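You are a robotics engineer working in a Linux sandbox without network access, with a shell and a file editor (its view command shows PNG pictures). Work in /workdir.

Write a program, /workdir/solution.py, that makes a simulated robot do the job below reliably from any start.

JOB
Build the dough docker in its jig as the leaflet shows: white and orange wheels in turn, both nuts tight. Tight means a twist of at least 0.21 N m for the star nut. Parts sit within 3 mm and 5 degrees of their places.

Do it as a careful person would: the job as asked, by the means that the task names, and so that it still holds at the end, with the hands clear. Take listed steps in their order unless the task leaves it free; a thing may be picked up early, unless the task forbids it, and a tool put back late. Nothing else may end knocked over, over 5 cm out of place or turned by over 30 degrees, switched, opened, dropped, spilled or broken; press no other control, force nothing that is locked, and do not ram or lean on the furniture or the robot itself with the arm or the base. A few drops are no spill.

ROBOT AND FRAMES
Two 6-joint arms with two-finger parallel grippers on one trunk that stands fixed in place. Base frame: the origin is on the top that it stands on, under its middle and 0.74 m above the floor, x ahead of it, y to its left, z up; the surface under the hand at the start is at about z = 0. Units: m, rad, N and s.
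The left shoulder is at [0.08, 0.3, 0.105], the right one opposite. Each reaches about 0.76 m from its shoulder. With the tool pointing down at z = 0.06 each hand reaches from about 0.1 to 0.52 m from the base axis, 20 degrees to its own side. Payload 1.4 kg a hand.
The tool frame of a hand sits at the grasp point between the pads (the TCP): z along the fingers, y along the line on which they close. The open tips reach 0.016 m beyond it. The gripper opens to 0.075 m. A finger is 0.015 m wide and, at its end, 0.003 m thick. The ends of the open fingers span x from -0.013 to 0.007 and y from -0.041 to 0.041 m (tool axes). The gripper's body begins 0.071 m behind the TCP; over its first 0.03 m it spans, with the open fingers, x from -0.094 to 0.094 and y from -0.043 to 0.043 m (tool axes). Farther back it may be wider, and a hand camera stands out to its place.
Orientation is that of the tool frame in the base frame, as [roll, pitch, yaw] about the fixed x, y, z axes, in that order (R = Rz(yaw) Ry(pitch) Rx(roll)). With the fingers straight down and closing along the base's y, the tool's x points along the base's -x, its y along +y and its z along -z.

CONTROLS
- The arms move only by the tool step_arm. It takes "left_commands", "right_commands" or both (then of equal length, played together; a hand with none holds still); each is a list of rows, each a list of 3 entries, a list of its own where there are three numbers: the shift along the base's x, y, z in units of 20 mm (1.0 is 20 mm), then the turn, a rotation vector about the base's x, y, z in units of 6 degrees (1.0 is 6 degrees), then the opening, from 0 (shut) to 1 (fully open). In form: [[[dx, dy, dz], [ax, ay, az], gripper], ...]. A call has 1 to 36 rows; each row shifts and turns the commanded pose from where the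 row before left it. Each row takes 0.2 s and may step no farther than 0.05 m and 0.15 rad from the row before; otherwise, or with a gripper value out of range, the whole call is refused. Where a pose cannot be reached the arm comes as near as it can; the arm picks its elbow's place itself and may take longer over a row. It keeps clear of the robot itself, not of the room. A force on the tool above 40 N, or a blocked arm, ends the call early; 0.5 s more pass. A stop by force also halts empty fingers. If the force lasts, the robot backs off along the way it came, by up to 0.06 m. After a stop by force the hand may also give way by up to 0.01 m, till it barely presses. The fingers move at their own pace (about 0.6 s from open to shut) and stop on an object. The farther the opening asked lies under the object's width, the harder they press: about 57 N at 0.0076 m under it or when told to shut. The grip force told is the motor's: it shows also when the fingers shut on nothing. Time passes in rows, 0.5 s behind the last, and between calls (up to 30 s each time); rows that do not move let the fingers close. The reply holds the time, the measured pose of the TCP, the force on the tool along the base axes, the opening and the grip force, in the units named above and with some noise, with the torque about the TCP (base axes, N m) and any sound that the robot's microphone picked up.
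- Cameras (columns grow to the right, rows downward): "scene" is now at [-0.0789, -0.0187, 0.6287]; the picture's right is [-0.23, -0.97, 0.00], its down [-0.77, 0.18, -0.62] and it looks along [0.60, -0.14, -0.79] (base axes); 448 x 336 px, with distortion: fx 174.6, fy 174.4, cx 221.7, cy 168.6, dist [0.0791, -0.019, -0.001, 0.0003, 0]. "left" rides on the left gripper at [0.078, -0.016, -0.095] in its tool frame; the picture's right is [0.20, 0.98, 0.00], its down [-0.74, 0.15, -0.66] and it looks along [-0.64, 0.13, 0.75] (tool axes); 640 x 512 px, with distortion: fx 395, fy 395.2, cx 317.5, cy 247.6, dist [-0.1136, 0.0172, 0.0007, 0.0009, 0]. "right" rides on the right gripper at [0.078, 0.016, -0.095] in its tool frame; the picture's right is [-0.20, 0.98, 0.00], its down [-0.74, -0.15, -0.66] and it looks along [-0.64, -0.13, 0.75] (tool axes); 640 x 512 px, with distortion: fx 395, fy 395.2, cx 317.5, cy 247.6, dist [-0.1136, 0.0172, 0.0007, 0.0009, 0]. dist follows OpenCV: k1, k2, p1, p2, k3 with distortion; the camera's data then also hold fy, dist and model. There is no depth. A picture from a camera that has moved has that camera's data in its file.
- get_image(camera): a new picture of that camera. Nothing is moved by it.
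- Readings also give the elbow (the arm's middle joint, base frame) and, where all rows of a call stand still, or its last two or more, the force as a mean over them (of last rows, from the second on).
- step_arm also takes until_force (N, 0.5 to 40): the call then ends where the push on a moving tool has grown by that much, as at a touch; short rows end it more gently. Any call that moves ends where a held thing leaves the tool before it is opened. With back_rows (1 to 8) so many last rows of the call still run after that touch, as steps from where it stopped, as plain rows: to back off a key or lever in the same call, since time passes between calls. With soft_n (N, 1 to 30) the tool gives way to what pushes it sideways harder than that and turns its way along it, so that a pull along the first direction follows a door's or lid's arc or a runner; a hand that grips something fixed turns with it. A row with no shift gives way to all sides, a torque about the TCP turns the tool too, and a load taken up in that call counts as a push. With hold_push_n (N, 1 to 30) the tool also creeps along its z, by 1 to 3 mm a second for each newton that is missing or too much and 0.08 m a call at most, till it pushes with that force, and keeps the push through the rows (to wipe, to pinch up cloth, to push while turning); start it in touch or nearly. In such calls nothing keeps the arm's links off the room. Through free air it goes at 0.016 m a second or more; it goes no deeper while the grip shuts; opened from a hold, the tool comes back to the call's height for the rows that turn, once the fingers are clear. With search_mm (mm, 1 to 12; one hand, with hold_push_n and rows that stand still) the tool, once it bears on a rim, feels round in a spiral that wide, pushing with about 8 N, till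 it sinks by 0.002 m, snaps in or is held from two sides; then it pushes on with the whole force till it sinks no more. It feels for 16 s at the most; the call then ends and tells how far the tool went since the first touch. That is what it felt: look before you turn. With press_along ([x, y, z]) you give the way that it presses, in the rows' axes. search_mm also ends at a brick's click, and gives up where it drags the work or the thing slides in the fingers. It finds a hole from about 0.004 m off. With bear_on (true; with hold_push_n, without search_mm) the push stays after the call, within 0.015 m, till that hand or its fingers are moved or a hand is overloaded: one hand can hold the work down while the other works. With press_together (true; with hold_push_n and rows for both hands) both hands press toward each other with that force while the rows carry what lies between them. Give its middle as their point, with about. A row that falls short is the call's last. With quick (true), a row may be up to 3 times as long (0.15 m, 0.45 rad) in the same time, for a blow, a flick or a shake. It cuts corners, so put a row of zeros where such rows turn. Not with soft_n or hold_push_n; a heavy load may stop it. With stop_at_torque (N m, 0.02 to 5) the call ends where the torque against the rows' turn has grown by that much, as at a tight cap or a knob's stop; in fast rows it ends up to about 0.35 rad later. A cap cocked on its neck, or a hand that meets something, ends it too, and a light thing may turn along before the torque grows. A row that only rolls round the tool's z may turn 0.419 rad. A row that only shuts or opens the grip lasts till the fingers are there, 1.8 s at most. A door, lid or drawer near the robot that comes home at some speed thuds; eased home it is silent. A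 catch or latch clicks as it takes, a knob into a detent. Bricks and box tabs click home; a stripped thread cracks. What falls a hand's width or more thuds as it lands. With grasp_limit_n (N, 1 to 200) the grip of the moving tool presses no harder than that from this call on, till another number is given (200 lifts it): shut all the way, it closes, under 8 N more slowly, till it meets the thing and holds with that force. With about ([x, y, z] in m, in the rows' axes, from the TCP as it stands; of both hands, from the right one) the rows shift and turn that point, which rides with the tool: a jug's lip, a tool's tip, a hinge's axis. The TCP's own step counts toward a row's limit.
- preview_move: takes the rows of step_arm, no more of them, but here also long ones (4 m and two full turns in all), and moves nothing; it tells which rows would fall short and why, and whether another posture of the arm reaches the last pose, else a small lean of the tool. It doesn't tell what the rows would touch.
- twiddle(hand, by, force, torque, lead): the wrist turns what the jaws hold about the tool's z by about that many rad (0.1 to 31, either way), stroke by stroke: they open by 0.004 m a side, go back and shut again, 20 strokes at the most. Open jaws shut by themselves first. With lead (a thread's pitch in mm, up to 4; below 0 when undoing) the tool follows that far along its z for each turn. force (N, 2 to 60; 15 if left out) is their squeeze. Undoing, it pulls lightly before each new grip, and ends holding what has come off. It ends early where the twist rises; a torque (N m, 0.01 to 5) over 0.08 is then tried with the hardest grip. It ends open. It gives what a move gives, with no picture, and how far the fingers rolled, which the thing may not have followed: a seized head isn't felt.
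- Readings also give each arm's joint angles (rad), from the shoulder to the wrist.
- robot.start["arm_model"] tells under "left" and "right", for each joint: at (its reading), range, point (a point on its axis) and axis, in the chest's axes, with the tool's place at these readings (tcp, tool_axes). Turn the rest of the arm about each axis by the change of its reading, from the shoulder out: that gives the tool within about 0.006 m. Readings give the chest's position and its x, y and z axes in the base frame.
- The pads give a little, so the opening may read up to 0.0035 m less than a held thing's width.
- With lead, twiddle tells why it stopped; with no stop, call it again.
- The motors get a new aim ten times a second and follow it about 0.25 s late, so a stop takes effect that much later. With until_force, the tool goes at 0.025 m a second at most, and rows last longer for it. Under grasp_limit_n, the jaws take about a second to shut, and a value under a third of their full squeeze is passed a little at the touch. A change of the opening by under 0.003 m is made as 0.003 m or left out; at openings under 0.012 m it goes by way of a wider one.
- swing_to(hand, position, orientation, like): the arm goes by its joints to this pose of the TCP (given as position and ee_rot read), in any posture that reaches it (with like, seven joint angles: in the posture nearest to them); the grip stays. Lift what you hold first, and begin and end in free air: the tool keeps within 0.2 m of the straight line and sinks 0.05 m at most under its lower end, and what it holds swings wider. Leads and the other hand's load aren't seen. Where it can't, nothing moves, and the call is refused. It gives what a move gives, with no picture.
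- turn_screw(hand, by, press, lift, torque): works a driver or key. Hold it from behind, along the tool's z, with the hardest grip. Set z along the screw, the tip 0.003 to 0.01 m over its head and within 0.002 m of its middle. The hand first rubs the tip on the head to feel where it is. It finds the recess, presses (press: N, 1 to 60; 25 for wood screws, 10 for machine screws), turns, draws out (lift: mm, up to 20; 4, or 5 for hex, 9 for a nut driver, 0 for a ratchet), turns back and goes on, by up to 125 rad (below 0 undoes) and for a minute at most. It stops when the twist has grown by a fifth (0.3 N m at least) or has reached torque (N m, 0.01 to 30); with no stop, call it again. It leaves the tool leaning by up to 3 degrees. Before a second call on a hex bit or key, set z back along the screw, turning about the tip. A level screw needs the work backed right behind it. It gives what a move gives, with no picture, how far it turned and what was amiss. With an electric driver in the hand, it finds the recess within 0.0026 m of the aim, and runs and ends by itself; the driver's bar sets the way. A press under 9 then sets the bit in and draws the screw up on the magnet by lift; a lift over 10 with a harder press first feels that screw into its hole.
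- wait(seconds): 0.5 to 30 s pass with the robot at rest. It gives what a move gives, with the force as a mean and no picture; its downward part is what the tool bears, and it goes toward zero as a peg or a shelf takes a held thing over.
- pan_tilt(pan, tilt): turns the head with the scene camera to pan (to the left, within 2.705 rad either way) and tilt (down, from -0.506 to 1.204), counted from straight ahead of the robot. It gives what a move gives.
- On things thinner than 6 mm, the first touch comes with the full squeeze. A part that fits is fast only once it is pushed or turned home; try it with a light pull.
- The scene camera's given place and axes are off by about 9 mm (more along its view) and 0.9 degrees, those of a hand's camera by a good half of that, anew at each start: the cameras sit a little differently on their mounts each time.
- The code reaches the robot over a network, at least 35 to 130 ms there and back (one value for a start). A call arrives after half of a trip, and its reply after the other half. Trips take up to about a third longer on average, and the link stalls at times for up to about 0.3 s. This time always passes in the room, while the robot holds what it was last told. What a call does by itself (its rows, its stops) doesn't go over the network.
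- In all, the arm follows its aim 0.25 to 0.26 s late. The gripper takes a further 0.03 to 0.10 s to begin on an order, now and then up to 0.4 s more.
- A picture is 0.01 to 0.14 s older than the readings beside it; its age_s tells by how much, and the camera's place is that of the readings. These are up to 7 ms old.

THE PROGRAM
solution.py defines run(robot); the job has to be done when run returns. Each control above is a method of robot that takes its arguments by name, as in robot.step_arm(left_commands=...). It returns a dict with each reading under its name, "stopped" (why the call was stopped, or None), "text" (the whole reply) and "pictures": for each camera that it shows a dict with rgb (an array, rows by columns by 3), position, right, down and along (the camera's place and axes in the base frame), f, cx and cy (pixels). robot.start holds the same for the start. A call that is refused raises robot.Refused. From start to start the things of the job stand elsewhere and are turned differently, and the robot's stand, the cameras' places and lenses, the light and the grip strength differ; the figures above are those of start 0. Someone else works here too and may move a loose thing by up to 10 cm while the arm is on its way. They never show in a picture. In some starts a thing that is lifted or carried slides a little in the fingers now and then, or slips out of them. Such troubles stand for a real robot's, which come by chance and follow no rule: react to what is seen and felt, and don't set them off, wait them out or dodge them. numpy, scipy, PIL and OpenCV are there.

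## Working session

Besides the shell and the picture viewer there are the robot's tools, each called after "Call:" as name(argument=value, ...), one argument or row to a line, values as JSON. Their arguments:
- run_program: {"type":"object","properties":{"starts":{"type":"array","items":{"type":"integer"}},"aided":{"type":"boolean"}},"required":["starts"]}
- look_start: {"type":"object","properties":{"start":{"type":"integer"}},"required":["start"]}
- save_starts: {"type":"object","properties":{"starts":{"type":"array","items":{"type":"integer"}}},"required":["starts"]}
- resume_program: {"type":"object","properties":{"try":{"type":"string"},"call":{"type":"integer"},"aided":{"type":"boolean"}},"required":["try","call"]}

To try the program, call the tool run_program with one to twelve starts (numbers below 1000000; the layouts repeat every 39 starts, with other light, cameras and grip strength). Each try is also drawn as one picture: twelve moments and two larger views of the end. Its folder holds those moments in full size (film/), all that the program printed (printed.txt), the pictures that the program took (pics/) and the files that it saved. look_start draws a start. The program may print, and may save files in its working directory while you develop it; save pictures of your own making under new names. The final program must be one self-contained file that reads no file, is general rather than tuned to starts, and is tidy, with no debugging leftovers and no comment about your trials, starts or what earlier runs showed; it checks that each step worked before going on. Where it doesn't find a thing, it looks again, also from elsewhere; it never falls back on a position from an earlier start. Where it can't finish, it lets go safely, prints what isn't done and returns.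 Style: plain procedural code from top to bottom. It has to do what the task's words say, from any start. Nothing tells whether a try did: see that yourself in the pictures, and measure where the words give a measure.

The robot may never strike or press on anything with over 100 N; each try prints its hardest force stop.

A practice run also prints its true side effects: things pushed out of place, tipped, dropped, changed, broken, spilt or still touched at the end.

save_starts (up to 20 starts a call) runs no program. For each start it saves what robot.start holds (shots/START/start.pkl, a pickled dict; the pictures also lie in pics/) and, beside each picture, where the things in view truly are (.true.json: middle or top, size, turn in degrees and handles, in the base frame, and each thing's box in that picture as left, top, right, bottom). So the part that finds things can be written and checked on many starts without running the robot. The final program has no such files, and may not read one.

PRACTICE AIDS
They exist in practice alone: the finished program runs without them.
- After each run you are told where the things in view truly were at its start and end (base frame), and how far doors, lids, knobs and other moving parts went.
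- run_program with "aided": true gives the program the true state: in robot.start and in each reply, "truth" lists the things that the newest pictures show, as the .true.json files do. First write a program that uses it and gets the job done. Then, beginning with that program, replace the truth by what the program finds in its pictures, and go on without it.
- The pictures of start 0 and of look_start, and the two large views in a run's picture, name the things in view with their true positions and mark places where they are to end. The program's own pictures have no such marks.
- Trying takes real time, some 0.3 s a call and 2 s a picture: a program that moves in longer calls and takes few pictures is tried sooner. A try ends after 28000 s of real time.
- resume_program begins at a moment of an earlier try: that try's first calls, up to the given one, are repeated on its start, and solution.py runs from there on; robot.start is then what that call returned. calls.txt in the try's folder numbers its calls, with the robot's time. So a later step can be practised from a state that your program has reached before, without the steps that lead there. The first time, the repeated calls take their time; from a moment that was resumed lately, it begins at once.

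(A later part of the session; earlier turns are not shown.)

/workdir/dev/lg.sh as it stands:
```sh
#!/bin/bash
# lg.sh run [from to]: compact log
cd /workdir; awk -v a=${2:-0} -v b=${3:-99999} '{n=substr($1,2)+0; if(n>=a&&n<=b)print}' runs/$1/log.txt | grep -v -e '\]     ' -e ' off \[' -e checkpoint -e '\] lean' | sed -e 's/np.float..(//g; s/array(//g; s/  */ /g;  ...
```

Call:
run_program(
  starts=[54,56,57,59,61,62,63,64,65,66,67,69],
  aided=true,
)

```text
start 54: the program ran to its end; ended at 1118 s after 530 calls; force stops 0; side effects: none; picture: runs/028_start54/film.png
truly, at the start (base frame, m): long bolt middle [0.179, 0.218, 0.083], turned -116.0 degrees; side arm middle [0.382, 0.22, 0.004], turned -4.0 degrees; long bolt middle [0.22, 0.198, 0.083], turned -116.0 degrees; side arm middle [0.49, 0.405, 0.004], turned 108.0 degrees; pin wheel middle [0.184, 0.44, 0.011], turned 161.0 degrees; pin wheel middle [0.133, 0.597, 0.011], turned 92.0 degrees; pin wheel middle [0.444, 0.552, 0.011], turned -42.0 degrees; pin wheel middle [0.328, 0.437, 0.011], turned 114.0 degrees; pin wheel middle [0.344, 0.594, 0.011], turned -108.0 degrees; docker handle middle [0.32, 0.149, 0.078], turned -116.0 degrees; star nut middle [0.5, 0.231, 0.008], turned -164.0 degrees; star nut middle [0.276, 0.076, 0.008], turned -180.0 degrees; thumb nut middle [0.38, -0.22, 0.007], turned -90.0 degrees; bridge middle [0.48, -0.185, 0.005], turned -90.0 degrees; flour bin middle [0.276, -0.205, 0.023], turned -90.0 degrees; hopper middle [0.39, -0.115, 0.023], turned -90.0 degrees
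truly, at the end (base frame, m): long bolt middle [0.315, 0.33, 0.085], turned -90.0 degrees; side arm middle [0.342, 0.33, 0.022], turned 0.0 degrees; long bolt middle [0.37, 0.33, 0.085], turned -90.0 degrees; side arm middle [0.342, 0.329, 0.141], turned -180.0 degrees; pin wheel middle [0.314, 0.329, 0.125], turned 73.0 degrees; pin wheel middle [0.314, 0.329, 0.059], turned -2.0 degrees; pin wheel middle [0.314, 0.329, 0.081], turned -72.0 degrees; pin wheel middle [0.314, 0.329, 0.103], turned 141.0 degrees; pin wheel middle [0.314, 0.329, 0.037], turned -144.0 degrees; docker handle middle [0.426, 0.329, 0.082], turned -90.0 degrees; star nut middle [0.315, 0.33, 0.162], turned 180.0 degrees; star nut middle [0.37, 0.33, 0.161], turned -120.0 degrees; ring burr middle [0.318, -0.56, 0.012], turned -90.0 degrees; spindle middle [0.415, -0.622, 0.081], turned -90.0 degrees; bolt rack middle [0.231, 0.177, 0.035], turned -124.0 degrees; thumb nut middle [0.38, -0.22, 0.007], turned -90.0 degrees
done 12
calls 530 sim 1118 real 1362 cpu 87 MB 886

start 56: the program ran to its end; ended at 1237 s after 585 calls; force stops 0; side effects: none; picture: runs/028_start56/film.png
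truly, at the start (base frame, m): long bolt middle [0.247, 0.068, 0.083], turned -79.0 degrees; side arm middle [0.215, 0.232, 0.004], turned 168.0 degrees; long bolt middle [0.292, 0.077, 0.083], turned -79.0 degrees; side arm middle [0.534, 0.023, 0.004], turned -2.0 degrees; pin wheel middle [0.243, 0.455, 0.011], turned 21.0 degrees; pin wheel middle [0.34, 0.471, 0.011], turned -97.0 degrees; pin wheel middle [0.373, 0.598, 0.011], turned 108.0 degrees; pin wheel middle [0.405, 0.206, 0.011], turned 28.0 degrees; pin wheel middle [0.434, 0.51, 0.011], turned -27.0 degrees; docker handle middle [0.402, 0.098, 0.078], turned -79.0 degrees; star nut middle [0.488, 0.217, 0.008], turned -116.0 degrees; star nut middle [0.296, 0.22, 0.008], turned -73.0 degrees; thumb nut middle [0.38, -0.22, 0.007], turned -90.0 degrees; bridge middle [0.48, -0.185, 0.005], turned -90.0 degrees; flour bin middle [0.276, -0.205, 0.023], turned -90.0 degrees; hopper middle [0.39, -0.115, 0.023], turned -90.0 degrees
truly, at the end (base frame, m): long bolt middle [0.37, 0.33, 0.085], turned 0.0 degrees; side arm middle [0.342, 0.329, 0.141], turned 180.0 degrees; long bolt middle [0.315, 0.33, 0.085], turned -90.0 degrees; side arm middle [0.342, 0.33, 0.022], turned -1.0 degrees; pin wheel middle [0.314, 0.33, 0.081], turned -34.0 degrees; pin wheel middle [0.314, 0.33, 0.103], turned -72.0 degrees; pin wheel middle [0.314, 0.33, 0.125], turned 36.0 degrees; pin wheel middle [0.314, 0.331, 0.059], turned 35.0 degrees; pin wheel middle [0.314, 0.33, 0.037], turned -72.0 degrees; docker handle middle [0.425, 0.33, 0.082], turned -90.0 degrees; star nut middle [0.315, 0.33, 0.161], turned -120.0 degrees; star nut middle [0.37, 0.33, 0.162], turned -119.0 degrees; ring burr middle [0.318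, -0.56, 0.012], turned -90.0 degrees; spindle middle [0.415, -0.622, 0.081], turned -90.0 degrees; flour bin middle [0.276, -0.205, 0.023], turned -90.0 degrees; thumb nut middle [0.38, -0.22, 0.007], turned -90.0 degrees
done 12
calls 585 sim 1237 real 1495 cpu 117 MB 941

start 57: the program ran to its end; ended at 2155 s after 1073 calls; force stops 0; side effects: none; picture: runs/028_start57/film.png
truly, at the start (base frame, m): long bolt middle [0.165, -0.106, 0.083], turned -95.0 degrees; side arm middle [0.516, -0.265, 0.004], turned -114.0 degrees; long bolt middle [0.21, -0.109, 0.083], turned -95.0 degrees; pin wheel middle [0.24, 0.086, 0.011], turned 127.0 degrees; pin wheel middle [0.17, 0.297, 0.011], turned -168.0 degrees; pin wheel middle [0.389, 0.232, 0.011], turned 150.0 degrees; pin wheel middle [0.476, 0.176, 0.011], turned -5.0 degrees; pin wheel middle [0.295, 0.227, 0.011], turned 39.0 degrees; star nut middle [0.317, -0.19, 0.008], turned 92.0 degrees; star nut middle [0.147, 0.055, 0.008], turned 126.0 degrees; hopper middle [0.39, -0.415, 0.023], turned -90.0 degrees; burr housing middle [0.27, -0.4, 0.019], turned -90.0 degrees; bridge middle [0.48, -0.485, 0.005], turned -90.0 degrees; thumb nut middle [0.38, -0.52, 0.007], turned -90.0 degrees; flour bin middle [0.276, -0.505, 0.023], turned -90.0 degrees; bolt rack middle [0.225, -0.11, 0.035], turned -95.0 degrees
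truly, at the end (base frame, m): long bolt middle [0.307, -0.014, 0.022], turned 48.0 degrees; side arm middle [0.516, -0.265, 0.004], turned -114.0 degrees; long bolt middle [0.37, 0.03, 0.085], turned -90.0 degrees; pin wheel middle [0.24, 0.086, 0.011], turned 127.0 degrees; pin wheel middle [0.17, 0.297, 0.011], turned -168.0 degrees; pin wheel middle [0.389, 0.232, 0.011], turned 150.0 degrees; pin wheel middle [0.476, 0.176, 0.011], turned -5.0 degrees; pin wheel middle [0.295, 0.227, 0.011], turned 39.0 degrees; docker handle middle [0.324, -0.119, 0.078], turned -96.0 degrees; star nut middle [0.317, -0.19, 0.008], turned 92.0 degrees; star nut middle [0.147, 0.055, 0.008], turned 126.0 degrees; burr housing middle [0.27, -0.4, 0.019], turned -90.0 degrees; flour bin middle [0.276, -0.505, 0.023], turned -90.0 degrees; hopper middle [0.39, -0.415, 0.023], turned -90.0 degrees; thumb nut middle [0.38, -0.52, 0.007], turned -90.0 degrees; bridge middle [0.48, -0.485, 0.005], turned -90.0 degrees
done 1
calls 1073 sim 2155 real 2195 cpu 265 MB 332

start 59: the program ran to its end; ended at 1092 s after 527 calls; force stops 0; side effects: none; picture: runs/028_start59/film.png
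truly, at the start (base frame, m): long bolt middle [0.196, 0.117, 0.083], turned -97.0 degrees; side arm middle [0.204, 0.234, 0.004], turned 37.0 degrees; long bolt middle [0.24, 0.111, 0.083], turned -97.0 degrees; side arm middle [0.352, 0.012, 0.004], turned 3.0 degrees; pin wheel middle [0.309, 0.466, 0.011], turned 79.0 degrees; pin wheel middle [0.269, 0.589, 0.011], turned -111.0 degrees; pin wheel middle [0.449, 0.536, 0.011], turned -14.0 degrees; pin wheel middle [0.163, 0.459, 0.011], turned 5.0 degrees; pin wheel middle [0.439, 0.439, 0.011], turned 145.0 degrees; docker handle middle [0.351, 0.097, 0.078], turned -97.0 degrees; star nut middle [0.485, 0.15, 0.008], turned 92.0 degrees; star nut middle [0.194, 0.026, 0.008], turned 71.0 degrees; thumb nut middle [0.38, -0.22, 0.007], turned -90.0 degrees; bridge middle [0.48, -0.185, 0.005], turned -90.0 degrees; flour bin middle [0.276, -0.205, 0.023], turned -90.0 degrees; hopper middle [0.39, -0.115, 0.023], turned -90.0 degrees
truly, at the end (base frame, m): long bolt middle [0.315, 0.33, 0.085], turned 0.0 degrees; side arm middle [0.342, 0.33, 0.022], turned 0.0 degrees; long bolt middle [0.37, 0.33, 0.085], turned -90.0 degrees; side arm middle [0.342, 0.33, 0.141], turned 1.0 degrees; pin wheel middle [0.314, 0.33, 0.037], turned 71.0 degrees; pin wheel middle [0.314, 0.33, 0.059], turned 179.0 degrees; pin wheel middle [0.314, 0.33, 0.125], turned -34.0 degrees; pin wheel middle [0.314, 0.33, 0.103], turned -108.0 degrees; pin wheel middle [0.314, 0.329, 0.081], turned 145.0 degrees; docker handle middle [0.425, 0.33, 0.082], turned -90.0 degrees; star nut middle [0.315, 0.33, 0.162], turned 120.0 degrees; star nut middle [0.37, 0.33, 0.161], turned 180.0 degrees; ring burr middle [0.318, -0.56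, 0.012], turned -90.0 degrees; spindle middle [0.415, -0.622, 0.081], turned -90.0 degrees; flour bin middle [0.276, -0.205, 0.023], turned -90.0 degrees; thumb nut middle [0.38, -0.22, 0.007], turned -90.0 degrees
done 12
calls 527 sim 1092 real 1361 cpu 89 MB 887

start 61: the program ran to its end; ended at 1559 s after 760 calls; force stops 0; side effects: none; picture: runs/028_start61/film.png
truly, at the start (base frame, m): long bolt middle [0.289, -0.207, 0.083], turned -87.0 degrees; side arm middle [0.244, -0.302, 0.004], turned 169.0 degrees; long bolt middle [0.334, -0.204, 0.083], turned -87.0 degrees; side arm middle [0.462, -0.339, 0.004], turned 29.0 degrees; pin wheel middle [0.175, -0.053, 0.011], turned 65.0 degrees; pin wheel middle [0.501, 0.245, 0.011], turned 81.0 degrees; pin wheel middle [0.333, 0.219, 0.011], turned -171.0 degrees; pin wheel middle [0.371, 0.047, 0.011], turned 135.0 degrees; pin wheel middle [0.479, 0.02, 0.011], turned -45.0 degrees; docker handle middle [0.446, -0.197, 0.078], turned -87.0 degrees; star nut middle [0.09, -0.047, 0.008], turned 46.0 degrees; star nut middle [0.394, 0.15, 0.008], turned -74.0 degrees; bolt rack middle [0.349, -0.203, 0.035], turned -87.0 degrees; hopper middle [0.39, -0.515, 0.023], turned -90.0 degrees; dough docker leaflet middle [0.634, -0.07, 0.133], turned -90.0 degrees; bridge middle [0.48, -0.585, 0.005], turned -90.0 degrees
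truly, at the end (base frame, m): long bolt middle [0.315, -0.07, 0.085], turned -90.0 degrees; side arm middle [0.342, -0.07, 0.141], turned 179.0 degrees; side arm middle [0.342, -0.07, 0.022], turned 0.0 degrees; pin wheel middle [0.314, -0.07, 0.081], turned 35.0 degrees; pin wheel middle [0.314, -0.07, 0.103], turned 0.0 degrees; pin wheel middle [0.315, -0.07, 0.037], turned 108.0 degrees; pin wheel middle [0.314, -0.07, 0.059], turned -180.0 degrees; pin wheel middle [0.314, -0.07, 0.125], turned 0.0 degrees; docker handle middle [0.426, -0.07, 0.082], turned -90.0 degrees; star nut middle [0.37, -0.07, 0.161], turned -60.0 degrees; star nut middle [0.315, -0.07, 0.162], turned -58.0 degrees; burr housing middle [0.27, -0.5, 0.019], turned -90.0 degrees; hopper middle [0.39, -0.515, 0.023], turned -90.0 degrees; flour bin middle [0.276, -0.605, 0.023], turned -90.0 degrees; bolt rack middle [0.349, -0.203, 0.035], turned -87.0 degrees; thumb nut middle [0.38, -0.62, 0.007], turned -90.0 degrees
done 12
calls 760 sim 1559 real 1846 cpu 153 MB 1325

start 62: the program ran to its end; ended at 1217 s after 570 calls; force stops 0; side effects: none; picture: runs/028_start62/film.png
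truly, at the start (base frame, m): long bolt middle [0.26, 0.098, 0.083], turned -90.0 degrees; side arm middle [0.406, -0.011, 0.004], turned 160.0 degrees; long bolt middle [0.305, 0.098, 0.083], turned -90.0 degrees; side arm middle [0.348, 0.192, 0.004], turned -145.0 degrees; pin wheel middle [0.415, 0.544, 0.011], turned -151.0 degrees; pin wheel middle [0.26, 0.648, 0.011], turned 90.0 degrees; pin wheel middle [0.315, 0.552, 0.011], turned -97.0 degrees; pin wheel middle [0.482, 0.428, 0.011], turned 84.0 degrees; docker handle middle [0.417, 0.099, 0.078], turned -90.0 degrees; star nut middle [0.24, 0.42, 0.008], turned -117.0 degrees; star nut middle [0.193, 0.278, 0.008], turned -36.0 degrees; thumb nut middle [0.38, -0.22, 0.007], turned -90.0 degrees; bridge middle [0.48, -0.185, 0.005], turned -90.0 degrees; hopper middle [0.39, -0.115, 0.023], turned -90.0 degrees; grain mill leaflet middle [0.634, -0.35, 0.133], turned -90.0 degrees; burr housing middle [0.27, -0.1, 0.019], turned -90.0 degrees
truly, at the end (base frame, m): long bolt middle [0.314, 0.33, 0.085], turned 0.0 degrees; side arm middle [0.342, 0.331, 0.141], turned 180.0 degrees; long bolt middle [0.37, 0.33, 0.085], turned -90.0 degrees; side arm middle [0.342, 0.33, 0.022], turned -180.0 degrees; pin wheel middle [0.314, 0.331, 0.081], turned -177.0 degrees; pin wheel middle [0.314, 0.331, 0.103], turned 71.0 degrees; pin wheel middle [0.314, 0.33, 0.037], turned 2.0 degrees; pin wheel middle [0.315, 0.33, 0.059], turned -180.0 degrees; pin wheel middle [0.314, 0.331, 0.125], turned 69.0 degrees; docker handle middle [0.425, 0.33, 0.082], turned -90.0 degrees; star nut middle [0.37, 0.33, 0.161], turned -179.0 degrees; star nut middle [0.314, 0.33, 0.162], turned -60.0 degrees; ring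 burr middle [0.318, -0.56, 0.012], turned -90.0 degrees; spindle middle [0.415, -0.622, 0.081], turned -90.0 degrees; spindle holder middle [0.415, -0.622, 0.015], turned -90.0 degrees; bolt rack middle [0.32, 0.099, 0.035], turned -90.0 degrees
done 12
calls 570 sim 1217 real 1514 cpu 105 MB 914

start 63: the program ran to its end; ended at 2557 s after 1254 calls; force stops 0; side effects: none; picture: runs/028_start63/film.png
truly, at the start (base frame, m): long bolt middle [0.274, -0.164, 0.083], turned -85.0 degrees; side arm middle [0.329, -0.306, 0.004], turned 24.0 degrees; long bolt middle [0.319, -0.16, 0.083], turned -85.0 degrees; side arm middle [0.475, -0.125, 0.004], turned 48.0 degrees; pin wheel middle [0.24, 0.128, 0.011], turned 80.0 degrees; pin wheel middle [0.078, 0.102, 0.011], turned 5.0 degrees; pin wheel middle [0.38, 0.267, 0.011], turned 29.0 degrees; pin wheel middle [0.428, 0.138, 0.011], turned -60.0 degrees; pin wheel middle [0.164, 0.132, 0.011], turned -89.0 degrees; docker handle middle [0.431, -0.152, 0.078], turned -86.0 degrees; star nut middle [0.066, -0.137, 0.008], turned -84.0 degrees; star nut middle [0.202, -0.014, 0.008], turned 25.0 degrees; hopper middle [0.39, -0.415, 0.023], turned -90.0 degrees; bolt rack middle [0.334, -0.159, 0.035], turned -85.0 degrees; burr housing middle [0.27, -0.4, 0.019], turned -90.0 degrees; bridge middle [0.48, -0.485, 0.005], turned -90.0 degrees
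truly, at the end (base frame, m): long bolt middle [0.315, 0.03, 0.085], turned -90.0 degrees; side arm middle [0.329, -0.306, 0.004], turned 24.0 degrees; long bolt middle [0.37, 0.03, 0.085], turned -90.0 degrees; side arm middle [0.343, 0.03, 0.022], turned 180.0 degrees; pin wheel middle [0.315, 0.03, 0.081], turned 0.0 degrees; pin wheel middle [0.316, 0.03, 0.103], turned -108.0 degrees; pin wheel middle [0.315, 0.03, 0.037], turned -36.0 degrees; pin wheel middle [0.315, 0.03, 0.059], turned -37.0 degrees; pin wheel middle [0.315, 0.03, 0.125], turned 0.0 degrees; docker handle middle [0.395, -0.104, 0.078], turned -22.0 degrees; star nut middle [0.066, -0.137, 0.008], turned -84.0 degrees; star nut middle [0.202, -0.014, 0.008], turned 25.0 degrees; burr housing middle [0.27, -0.4, 0.019], turned -90.0 degrees; flour bin middle [0.276, -0.505, 0.023], turned -90.0 degrees; hopper middle [0.39, -0.415, 0.023], turned -90.0 degrees; thumb nut middle [0.38, -0.52, 0.007], turned -90.0 degrees
done 8
calls 1254 sim 2558 real 2532 cpu 223 MB 885

start 64: the program ran to its end; ended at 1220 s after 585 calls; force stops 0; side effects: none; picture: runs/028_start64/film.png
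truly, at the start (base frame, m): long bolt middle [0.169, 0.197, 0.083], turned -85.0 degrees; side arm middle [0.204, 0.124, 0.004], turned -172.0 degrees; long bolt middle [0.214, 0.201, 0.083], turned -85.0 degrees; side arm middle [0.453, 0.209, 0.004], turned 42.0 degrees; pin wheel middle [0.449, 0.3, 0.011], turned -169.0 degrees; pin wheel middle [0.343, 0.782, 0.011], turned -68.0 degrees; pin wheel middle [0.163, 0.509, 0.011], turned 129.0 degrees; pin wheel middle [0.155, 0.39, 0.011], turned 110.0 degrees; pin wheel middle [0.312, 0.615, 0.011], turned 38.0 degrees; docker handle middle [0.326, 0.211, 0.078], turned -85.0 degrees; star nut middle [0.471, 0.082, 0.008], turned 107.0 degrees; star nut middle [0.26, 0.33, 0.008], turned -121.0 degrees; bolt rack middle [0.229, 0.202, 0.035], turned -85.0 degrees; thumb nut middle [0.38, -0.12, 0.007], turned -90.0 degrees; ring burr middle [0.318, -0.46, 0.012], turned -90.0 degrees; grain mill leaflet middle [0.634, -0.25, 0.133], turned -90.0 degrees
truly, at the end (base frame, m): long bolt middle [0.315, 0.43, 0.085], turned 0.0 degrees; side arm middle [0.342, 0.429, 0.141], turned 0.0 degrees; long bolt middle [0.37, 0.43, 0.085], turned 0.0 degrees; side arm middle [0.342, 0.43, 0.022], turned -1.0 degrees; pin wheel middle [0.314, 0.43, 0.125], turned 145.0 degrees; pin wheel middle [0.314, 0.429, 0.059], turned -108.0 degrees; pin wheel middle [0.314, 0.43, 0.081], turned 36.0 degrees; pin wheel middle [0.314, 0.429, 0.103], turned -180.0 degrees; pin wheel middle [0.314, 0.43, 0.037], turned 33.0 degrees; docker handle middle [0.425, 0.43, 0.082], turned -89.0 degrees; star nut middle [0.37, 0.43, 0.161], turned -180.0 degrees; star nut middle [0.315, 0.43, 0.162], turned -59.0 degrees; spindle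 middle [0.415, -0.522, 0.081], turned -90.0 degrees; spindle holder middle [0.415, -0.522, 0.015], turned -90.0 degrees; bolt rack middle [0.229, 0.202, 0.035], turned -85.0 degrees; sieve frame middle [0.33, -0.685, 0.02], turned -90.0 degrees
done 12
calls 585 sim 1220 real 1494 cpu 106 MB 922

start 65: the program ran to its end; ended at 1358 s after 630 calls; force stops 0; side effects: none; picture: runs/028_start65/film.png
truly, at the start (base frame, m): long bolt middle [0.235, -0.189, 0.083], turned -80.0 degrees; side arm middle [0.453, 0.119, 0.004], turned 173.0 degrees; long bolt middle [0.279, -0.181, 0.083], turned -80.0 degrees; side arm middle [0.26, -0.074, 0.004], turned 115.0 degrees; pin wheel middle [0.362, 0.189, 0.011], turned -16.0 degrees; pin wheel middle [0.198, 0.023, 0.011], turned 149.0 degrees; pin wheel middle [0.273, 0.303, 0.011], turned 19.0 degrees; pin wheel middle [0.274, 0.203, 0.011], turned 111.0 degrees; pin wheel middle [0.442, -0.079, 0.011], turned 136.0 degrees; docker handle middle [0.39, -0.163, 0.078], turned -81.0 degrees; star nut middle [0.128, -0.075, 0.008], turned 133.0 degrees; star nut middle [0.372, -0.28, 0.008], turned 55.0 degrees; hopper middle [0.39, -0.415, 0.023], turned -90.0 degrees; bolt rack middle [0.294, -0.179, 0.035], turned -80.0 degrees; burr housing middle [0.27, -0.4, 0.019], turned -90.0 degrees; bridge middle [0.48, -0.485, 0.005], turned -90.0 degrees
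truly, at the end (base frame, m): long bolt middle [0.315, 0.03, 0.085], turned -90.0 degrees; side arm middle [0.342, 0.03, 0.141], turned -179.0 degrees; side arm middle [0.342, 0.03, 0.022], turned -179.0 degrees; pin wheel middle [0.314, 0.03, 0.037], turned -73.0 degrees; pin wheel middle [0.314, 0.03, 0.059], turned -143.0 degrees; pin wheel middle [0.314, 0.03, 0.081], turned -71.0 degrees; pin wheel middle [0.314, 0.03, 0.103], turned 144.0 degrees; pin wheel middle [0.315, 0.03, 0.125], turned -178.0 degrees; docker handle middle [0.427, 0.031, 0.082], turned -90.0 degrees; star nut middle [0.37, 0.03, 0.161], turned -120.0 degrees; star nut middle [0.315, 0.03, 0.162], turned 120.0 degrees; burr housing middle [0.27, -0.4, 0.019], turned -90.0 degrees; flour bin middle [0.276, -0.505, 0.023], turned -90.0 degrees; hopper middle [0.39, -0.415, 0.023], turned -90.0 degrees; thumb nut middle [0.38, -0.52, 0.007], turned -90.0 degrees; bolt rack middle [0.294, -0.179, 0.035], turned -80.0 degrees
done 12
calls 630 sim 1358 real 1650 cpu 125 MB 791

start 66: the program ran to its end; ended at 1409 s after 641 calls; force stops 0; side effects: none; picture: runs/028_start66/film.png
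truly, at the start (base frame, m): long bolt middle [0.289, -0.217, 0.083], turned -93.0 degrees; side arm middle [0.152, -0.034, 0.004], turned 111.0 degrees; long bolt middle [0.334, -0.219, 0.083], turned -93.0 degrees; side arm middle [0.196, 0.186, 0.004], turned 102.0 degrees; pin wheel middle [0.24, -0.093, 0.011], turned -152.0 degrees; pin wheel middle [0.224, 0.335, 0.011], turned -108.0 degrees; pin wheel middle [0.282, 0.243, 0.011], turned 79.0 degrees; pin wheel middle [0.459, 0.122, 0.011], turned 25.0 degrees; pin wheel middle [0.374, 0.218, 0.011], turned 172.0 degrees; docker handle middle [0.446, -0.226, 0.078], turned -93.0 degrees; star nut middle [0.379, -0.083, 0.008], turned -69.0 degrees; star nut middle [0.214, 0.007, 0.008], turned -177.0 degrees; bolt rack middle [0.349, -0.22, 0.035], turned -93.0 degrees; hopper middle [0.39, -0.415, 0.023], turned -90.0 degrees; burr housing middle [0.27, -0.4, 0.019], turned -90.0 degrees; bridge middle [0.48, -0.485, 0.005], turned -90.0 degrees
truly, at the end (base frame, m): long bolt middle [0.315, 0.03, 0.085], turned -90.0 degrees; side arm middle [0.343, 0.029, 0.022], turned -179.0 degrees; long bolt middle [0.37, 0.03, 0.085], turned -90.0 degrees; side arm middle [0.342, 0.03, 0.141], turned 0.0 degrees; pin wheel middle [0.315, 0.029, 0.037], turned -70.0 degrees; pin wheel middle [0.315, 0.029, 0.059], turned 146.0 degrees; pin wheel middle [0.314, 0.029, 0.125], turned 108.0 degrees; pin wheel middle [0.314, 0.029, 0.103], turned 36.0 degrees; pin wheel middle [0.314, 0.03, 0.081], turned 106.0 degrees; docker handle middle [0.425, 0.03, 0.082], turned -90.0 degrees; star nut middle [0.315, 0.03, 0.162], turned -120.0 degrees; star nut middle [0.37, 0.03, 0.161], turned -120.0 degrees; burr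 housing middle [0.27, -0.4, 0.019], turned -90.0 degrees; flour bin middle [0.276, -0.505, 0.023], turned -90.0 degrees; hopper middle [0.39, -0.415, 0.023], turned -90.0 degrees; thumb nut middle [0.38, -0.52, 0.007], turned -90.0 degrees
done 12
calls 641 sim 1409 real 1684 cpu 126 MB 784

start 67: the program ran to its end; ended at 1486 s after 679 calls; force stops 0; side effects: none; picture: runs/028_start67/film.png
truly, at the start (base frame, m): long bolt middle [0.263, 0.172, 0.083], turned -79.0 degrees; side arm middle [0.553, 0.122, 0.004], turned 79.0 degrees; long bolt middle [0.307, 0.181, 0.083], turned -79.0 degrees; side arm middle [0.465, 0.571, 0.004], turned 106.0 degrees; pin wheel middle [0.327, 0.707, 0.011], turned 131.0 degrees; pin wheel middle [0.287, 0.571, 0.011], turned 138.0 degrees; pin wheel middle [0.158, 0.537, 0.011], turned -85.0 degrees; pin wheel middle [0.461, 0.309, 0.011], turned 77.0 degrees; pin wheel middle [0.441, 0.667, 0.011], turned -30.0 degrees; docker handle middle [0.417, 0.202, 0.078], turned -79.0 degrees; star nut middle [0.216, 0.37, 0.008], turned 116.0 degrees; star nut middle [0.371, 0.282, 0.008], turned -5.0 degrees; bolt rack middle [0.322, 0.184, 0.035], turned -79.0 degrees; thumb nut middle [0.38, -0.12, 0.007], turned -90.0 degrees; ring burr middle [0.318, -0.46, 0.012], turned -90.0 degrees; grain mill leaflet middle [0.634, -0.25, 0.133], turned -90.0 degrees
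truly, at the end (base frame, m): long bolt middle [0.315, 0.43, 0.085], turned 0.0 degrees; side arm middle [0.342, 0.43, 0.022], turned 180.0 degrees; long bolt middle [0.37, 0.43, 0.085], turned -90.0 degrees; side arm middle [0.342, 0.429, 0.141], turned 0.0 degrees; pin wheel middle [0.314, 0.43, 0.081], turned 111.0 degrees; pin wheel middle [0.315, 0.43, 0.059], turned 145.0 degrees; pin wheel middle [0.315, 0.43, 0.037], turned -143.0 degrees; pin wheel middle [0.315, 0.43, 0.103], turned 107.0 degrees; pin wheel middle [0.314, 0.429, 0.125], turned -36.0 degrees; docker handle middle [0.426, 0.43, 0.082], turned -90.0 degrees; star nut middle [0.315, 0.43, 0.162], turned -179.0 degrees; star nut middle [0.37, 0.43, 0.161], turned 61.0 degrees; ring burr middle [0.318, -0.46, 0.012], turned -90.0 degrees; spindle middle [0.415, -0.522, 0.081], turned -90.0 degrees; spindle holder middle [0.415, -0.522, 0.015], turned -90.0 degrees; bolt rack middle [0.322, 0.184, 0.035], turned -79.0 degrees
done 12
calls 679 sim 1486 real 1736 cpu 112 MB 915

start 69: the program ran to its end; ended at 2393 s after 1196 calls; force stops 0; side effects: none; picture: runs/028_start69/film.png
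truly, at the start (base frame, m): long bolt middle [0.222, -0.161, 0.083], turned -101.0 degrees; side arm middle [0.342, -0.309, 0.004], turned 11.0 degrees; long bolt middle [0.266, -0.169, 0.083], turned -101.0 degrees; side arm middle [0.279, -0.081, 0.004], turned 12.0 degrees; pin wheel middle [0.316, 0.242, 0.011], turned -73.0 degrees; pin wheel middle [0.311, 0.321, 0.011], turned -180.0 degrees; pin wheel middle [0.424, 0.172, 0.011], turned -76.0 degrees; pin wheel middle [0.527, 0.299, 0.011], turned 105.0 degrees; pin wheel middle [0.163, 0.071, 0.011], turned 1.0 degrees; docker handle middle [0.376, -0.191, 0.078], turned -101.0 degrees; star nut middle [0.414, -0.132, 0.008], turned -4.0 degrees; star nut middle [0.404, -0.071, 0.008], turned -161.0 degrees; hopper middle [0.39, -0.415, 0.023], turned -90.0 degrees; burr housing middle [0.27, -0.4, 0.019], turned -90.0 degrees; bolt rack middle [0.281, -0.172, 0.035], turned -101.0 degrees; bridge middle [0.48, -0.485, 0.005], turned -90.0 degrees
truly, at the end (base frame, m): side arm middle [0.342, -0.309, 0.004], turned 11.0 degrees; long bolt middle [0.435, 0.051, 0.022], turned -72.0 degrees; pin wheel middle [0.316, 0.242, 0.011], turned -73.0 degrees; pin wheel middle [0.311, 0.321, 0.011], turned -180.0 degrees; pin wheel middle [0.424, 0.172, 0.011], turned -76.0 degrees; pin wheel middle [0.527, 0.299, 0.011], turned 105.0 degrees; pin wheel middle [0.163, 0.071, 0.011], turned 1.0 degrees; burr housing middle [0.27, -0.4, 0.019], turned -90.0 degrees; flour bin middle [0.276, -0.505, 0.023], turned -90.0 degrees; hopper middle [0.39, -0.415, 0.023], turned -90.0 degrees; thumb nut middle [0.38, -0.52, 0.007], turned -90.0 degrees; bolt rack middle [0.281, -0.172, 0.035], turned -101.0 degrees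; bridge middle [0.48, -0.485, 0.005], turned -90.0 degrees
done 0
calls 1196 sim 2393 real 2342 cpu 286 MB 331
```

```bash
cd /workdir; cp -r src src_028; dev/ov.sh $(cd runs; ls -d 028_*) | cut -c1-330
```

```text
== 028_start54
|77:boL b |109:boL w ih.54 w b |141:siL o o STUCK |191:whL w o |227:whL o noinsp |265:whL w o |302:whL o |342:whL w o |381:haL o |423:siL o o |466:nuL o |498:nuL o
== 028_start56
|81:boL w ih.56 w b |115:boL w ih.59 w ih.50 b |148:siL o o |197:whL w o |239:whL noloc F13 |286:wh1L o |327:whL w w o |363:whL o |399:whL wx4 o |437:haL o |483:siL w o o |526:nuL o |557:nuL w ih.47 w ih.58 o
== 028_start57
|148:boR w w b one one cut SLIP F12 |313:bo1R w b w b |350:boNINF F12 |495:bo1NINF F12 |639:bo2NINF F12 |783:bo3NINF F12 |927:bo4NINF F12
== 028_start59
|79:boL b |113:boL w w b |146:siL o o |189:whL w o |225:whL o |264:whL o |303:whL o |343:whL o |376:haL o |418:siL o o |466:nuL o |495:nuL o
== 028_start61
148:aside |165:boR w ih.50 w ih.49 b |199:boR w ih.44 w ih.44 b |229:siR w ox6 thud |330:whR NR F3 |337:wh1NINF F13 |417:wh2L w ih.52 o cut NR |462:whR o |499:whR w w o |541:whL o |576:whR w w o |616:haR o |655:siR w o o |696:nuR o |730:nuL o
== 028_start62
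|80:boL b |110:boL w b |145:siL o o |193:whL w w o |232:whL noloc F13 |281:wh1L o |317:whL o |355:whL o |390:whL w ih.53 w o |424:haL o |465:siL o o |509:nuL o |542:nuL o
== 028_start63
152:aside w |168:boR b |205:boR w ih.47 b |242:siL ox17 F13 |544:si1L o o STUCK |595:whL w o |635:whL o |675:whL o |712:whR o |759:whL o |799:haR noloc F13 |893:ha1R noloc F13 |981:ha2R noloc F13 |1072:ha3R noloc F13 |1163:ha4R noloc F13
== 028_start64
|81:boL w ih.58 w b |114:boL w w b |146:siL o o |188:whL o |234:whL o |279:whL o |315:whL o NR |347:whL o |383:haL o |425:siL noloc F13 |472:si1L o o |516:nuL o |552:nuL o
== 028_start65
|150:boR b |184:boR w w b |216:siL o o |272:whL w o |308:whL o |344:whL o |381:whL o |417:whR o |454:haL o o |517:siL w o o |562:nuL o |594:nuR o
== 028_start66
|152:boR b b |196:boR w w b |230:siL ox3 STUCK |290:whR w ih.59 w ih.58 o noinsp |334:whL o |376:whL o |414:whL o |454:whL w o |490:haR o |536:siR w o o |577:nuL o |609:nuR o
== 028_start67
84:aside w |104:boL b |138:boL w w b |172:siL o o STUCK |217:whL o |252:whL o |286:whL o |322:whL o |357:whL noloc F13 |409:wh1L F13 |466:wh2L w o |507:haL ox3 |575:siL o o |616:nuL o |649:nuL o
== 028_start69
|152:boR w bx3 w b F12 F12 |522:bo1R w bx7 w b w ih.16 w ih.17 F12 |746:bo2R noloc F12 |894:bo3R noloc F12 |1046:bo4R noloc F12
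```

```bash
cd /workdir; W=120 dev/lg.sh 028_start57 128 330 | head -60
```

```text
[148] jig [368.4 31.1] 0.23 [5. 2. 2. 7. 13. 20. 16. 6. 2. 3. 5. 2. 6. 9. 6. 1. 2. 2. 2. 2. 3. 2. 1. 3. 3. 1. 4. 1. 2. 1
[148] STEP bolt None 0 cost 1.1 right (59.0), 20.0))
[152] located bolt (0.79, [0.08, -0.03, 0.27, 0.05, 0.1 , 0.]))
[156] at grip [-0.24 -1.16 0.22 0.16 0.45 -0.08]
[159] wide 0.37 0.65 [-5.02 -7.01 -11.56 -2.72 1.95 -0.86]
[159] in hand 0.65 0.65 [-5.02 -7.01 -11.56 -2.72 1.95 -0.86]
[163] wide 0.57 0.72 [3.43 3.38 -9.21 0.35 -0.63 0.03]
[163] in hand 0.72 0.72 [3.43 3.38 -9.21 0.35 -0.63 0.03]
[163] pocket 0.73 [0.05 -0.67 -0.3 0. 0. 0.]
[167] over [2.57 2.64 20.41] [0.71 0.71 0.]
[168] !! stopped in row 1 (right hand): the held thing left the tool; the commanded pose is now the measured one
[168] !! stopped stopped in row 1 (right hand): the held thing left the tool; the commanded pose is now the measured one
[168] cut short: stopped in row 1 (right hand): the held thing left the tool; the commanded pose is now the measured one
[169] touch [1.51 1.52 19.] [0.6 -1.3 -0.6 0.01 -0.03 0.]
[169] The bolt has slipped out of the fingers.
[169] look around
[313] found 12
[313] STEP bolt None 1 cost 0.9 right (44.0), 16.0))
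[317] located bolt (0.71, [0.03, 0.01, 0.15, 0.09, 0.03, 0.]))
[322] at grip [-0.49 0.45 -0.09 0.1 0.23 -0.07]
[325] wide 0.63 0.64 [3.24 1.69 -4.12 1.09 -2.23 0.22]
[325] in hand 0.63 0.63 [0.28 -0.26 0.86 -0.39 -0.01 0.38]
[328] in hand 0.76 0.76 [0.22 -0.22 0.86 -0.35 -0.02 0.38]
[328] pocket 0.78 [-0.34 0.04 -0.58 0. 0. 0.]
```

```bash
cd /workdir && ls && wc -l src/*.py
```

```text
__pycache__
dev
pics
runs
shots
solution.py
src
src_023
src_026
src_028
start0
  133 src/a_kin.py
  121 src/b_shapes.py
  202 src/c_motion.py
  258 src/d_vision.py
   83 src/e_calib.py
  142 src/f_plan.py
  215 src/g_survey.py
  166 src/h_grip.py
  154 src/i_take.py
  261 src/j_seat.py
   74 src/k_nut.py
   89 src/l_run.py
 1898 total
```

```bash
cd /workdir && cat dev/t71.py && python3 dev/t71.py 028_start57 028_start69 2>&1 | tail -60
```

```text
exec(open('/workdir/dev/ld.py').read())
import re,os
N={'bolt':'long bolt','side':'side arm','wheel':'pin wheel','handle':'docker handle','nut':'star nut'}
for run in sys.argv[1:]:
    if not os.path.isdir(f'runs/{run}/p'): continue
    seq=[]; kind=None; holds=[]
    for l in open(f'runs/{run}/log.txt'):
        m=re.match(r'\[(\d+) \d+s\] (.*)',l)
        if not m: continue
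        c,t=int(m[1]),m[2]
        if t.startswith('located') and 'None' not in t: kind=t.split()[1]; holds.append((kind,[(c,'loc')]))
        elif t.startswith('in hand') and holds: holds[-1][1].append((c,'ih'))
        elif holds and (t.startswith('entered') or t.startswith('  touch')): holds[-1][1].append((c,'touch'))
    out=[]
    for kind,ev in holds:
        if len(ev)<3: continue
        P=[]; touched=False
        for c,w in ev:
            if w=='touch': touched=True; continue
            p=pickle.load(open(f'runs/{run}/p/%04d.pkl'%c,'rb')); h=p['hand']; ERRORS[h][:]=p['errors']; pc=p['pic']
            cam=pose(pc['position'],Rotation.from_matrix(np.array([pc['right'],pc['down'],pc['along']]).T).as_matrix()); q=backward(h,cam@inverse(MOUNT[h]),True); tool=forward(h,q+link_errors(h,q,p['slack']))
            T=[t for t in p['truth'] or [] if t['name']==N[kind]]
            if not T or w=='loc': continue
            t=min(T,key=lambda t:np.linalg.norm(t['centre']-tool[:3,3])); P.append((c,touched,np.array(t['centre']),tool,t['tilt']))
        if len(P)<2: continue
        ck=min(int(f.split('_')[-1][:-4]) for f in glob.glob(f'runs/{run}/ck_*.pkl')); J=pickle.load(open(f'runs/{run}/ck_{ck}.pkl','rb'))[1]['jig']
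        G=J@pose([-.3735,-min((-.07,.03,.33,.43),key=lambda v:abs(v-J[1,3])),0])
        L=np.array([apply(inverse(p[3]),apply(G,p[2])) for p in P])*1000; d=L-L[0]
        j=np.linalg.norm(np.diff(L,axis=0),axis=1)
        if j.max()>3 or (kind!='bolt' and max(p[4] for p in P)>3): out.append(f'{kind} '+' '.join(f'{P[i+1][0]}{"t" if P[i+1][1] else ""}:{(L[i+1]-L[i]).round().astype(int)}' for i in np.flatnonzero(j>3))+f' tilts {[p[4] for p in P][:6]}')
    print(run,len(holds),*out,sep='\n    ')
028_start57
    2
    bolt 335t:[ 4  0 -2] tilts [1, 0, 7]
028_start69
    3
    bolt 185t:[ 4 -1 -4] tilts [0, 0, 5, 5, 8]
    bolt 594t:[ 13  -2 -26] tilts [1, 0, 3, 3, 0, 1]
```

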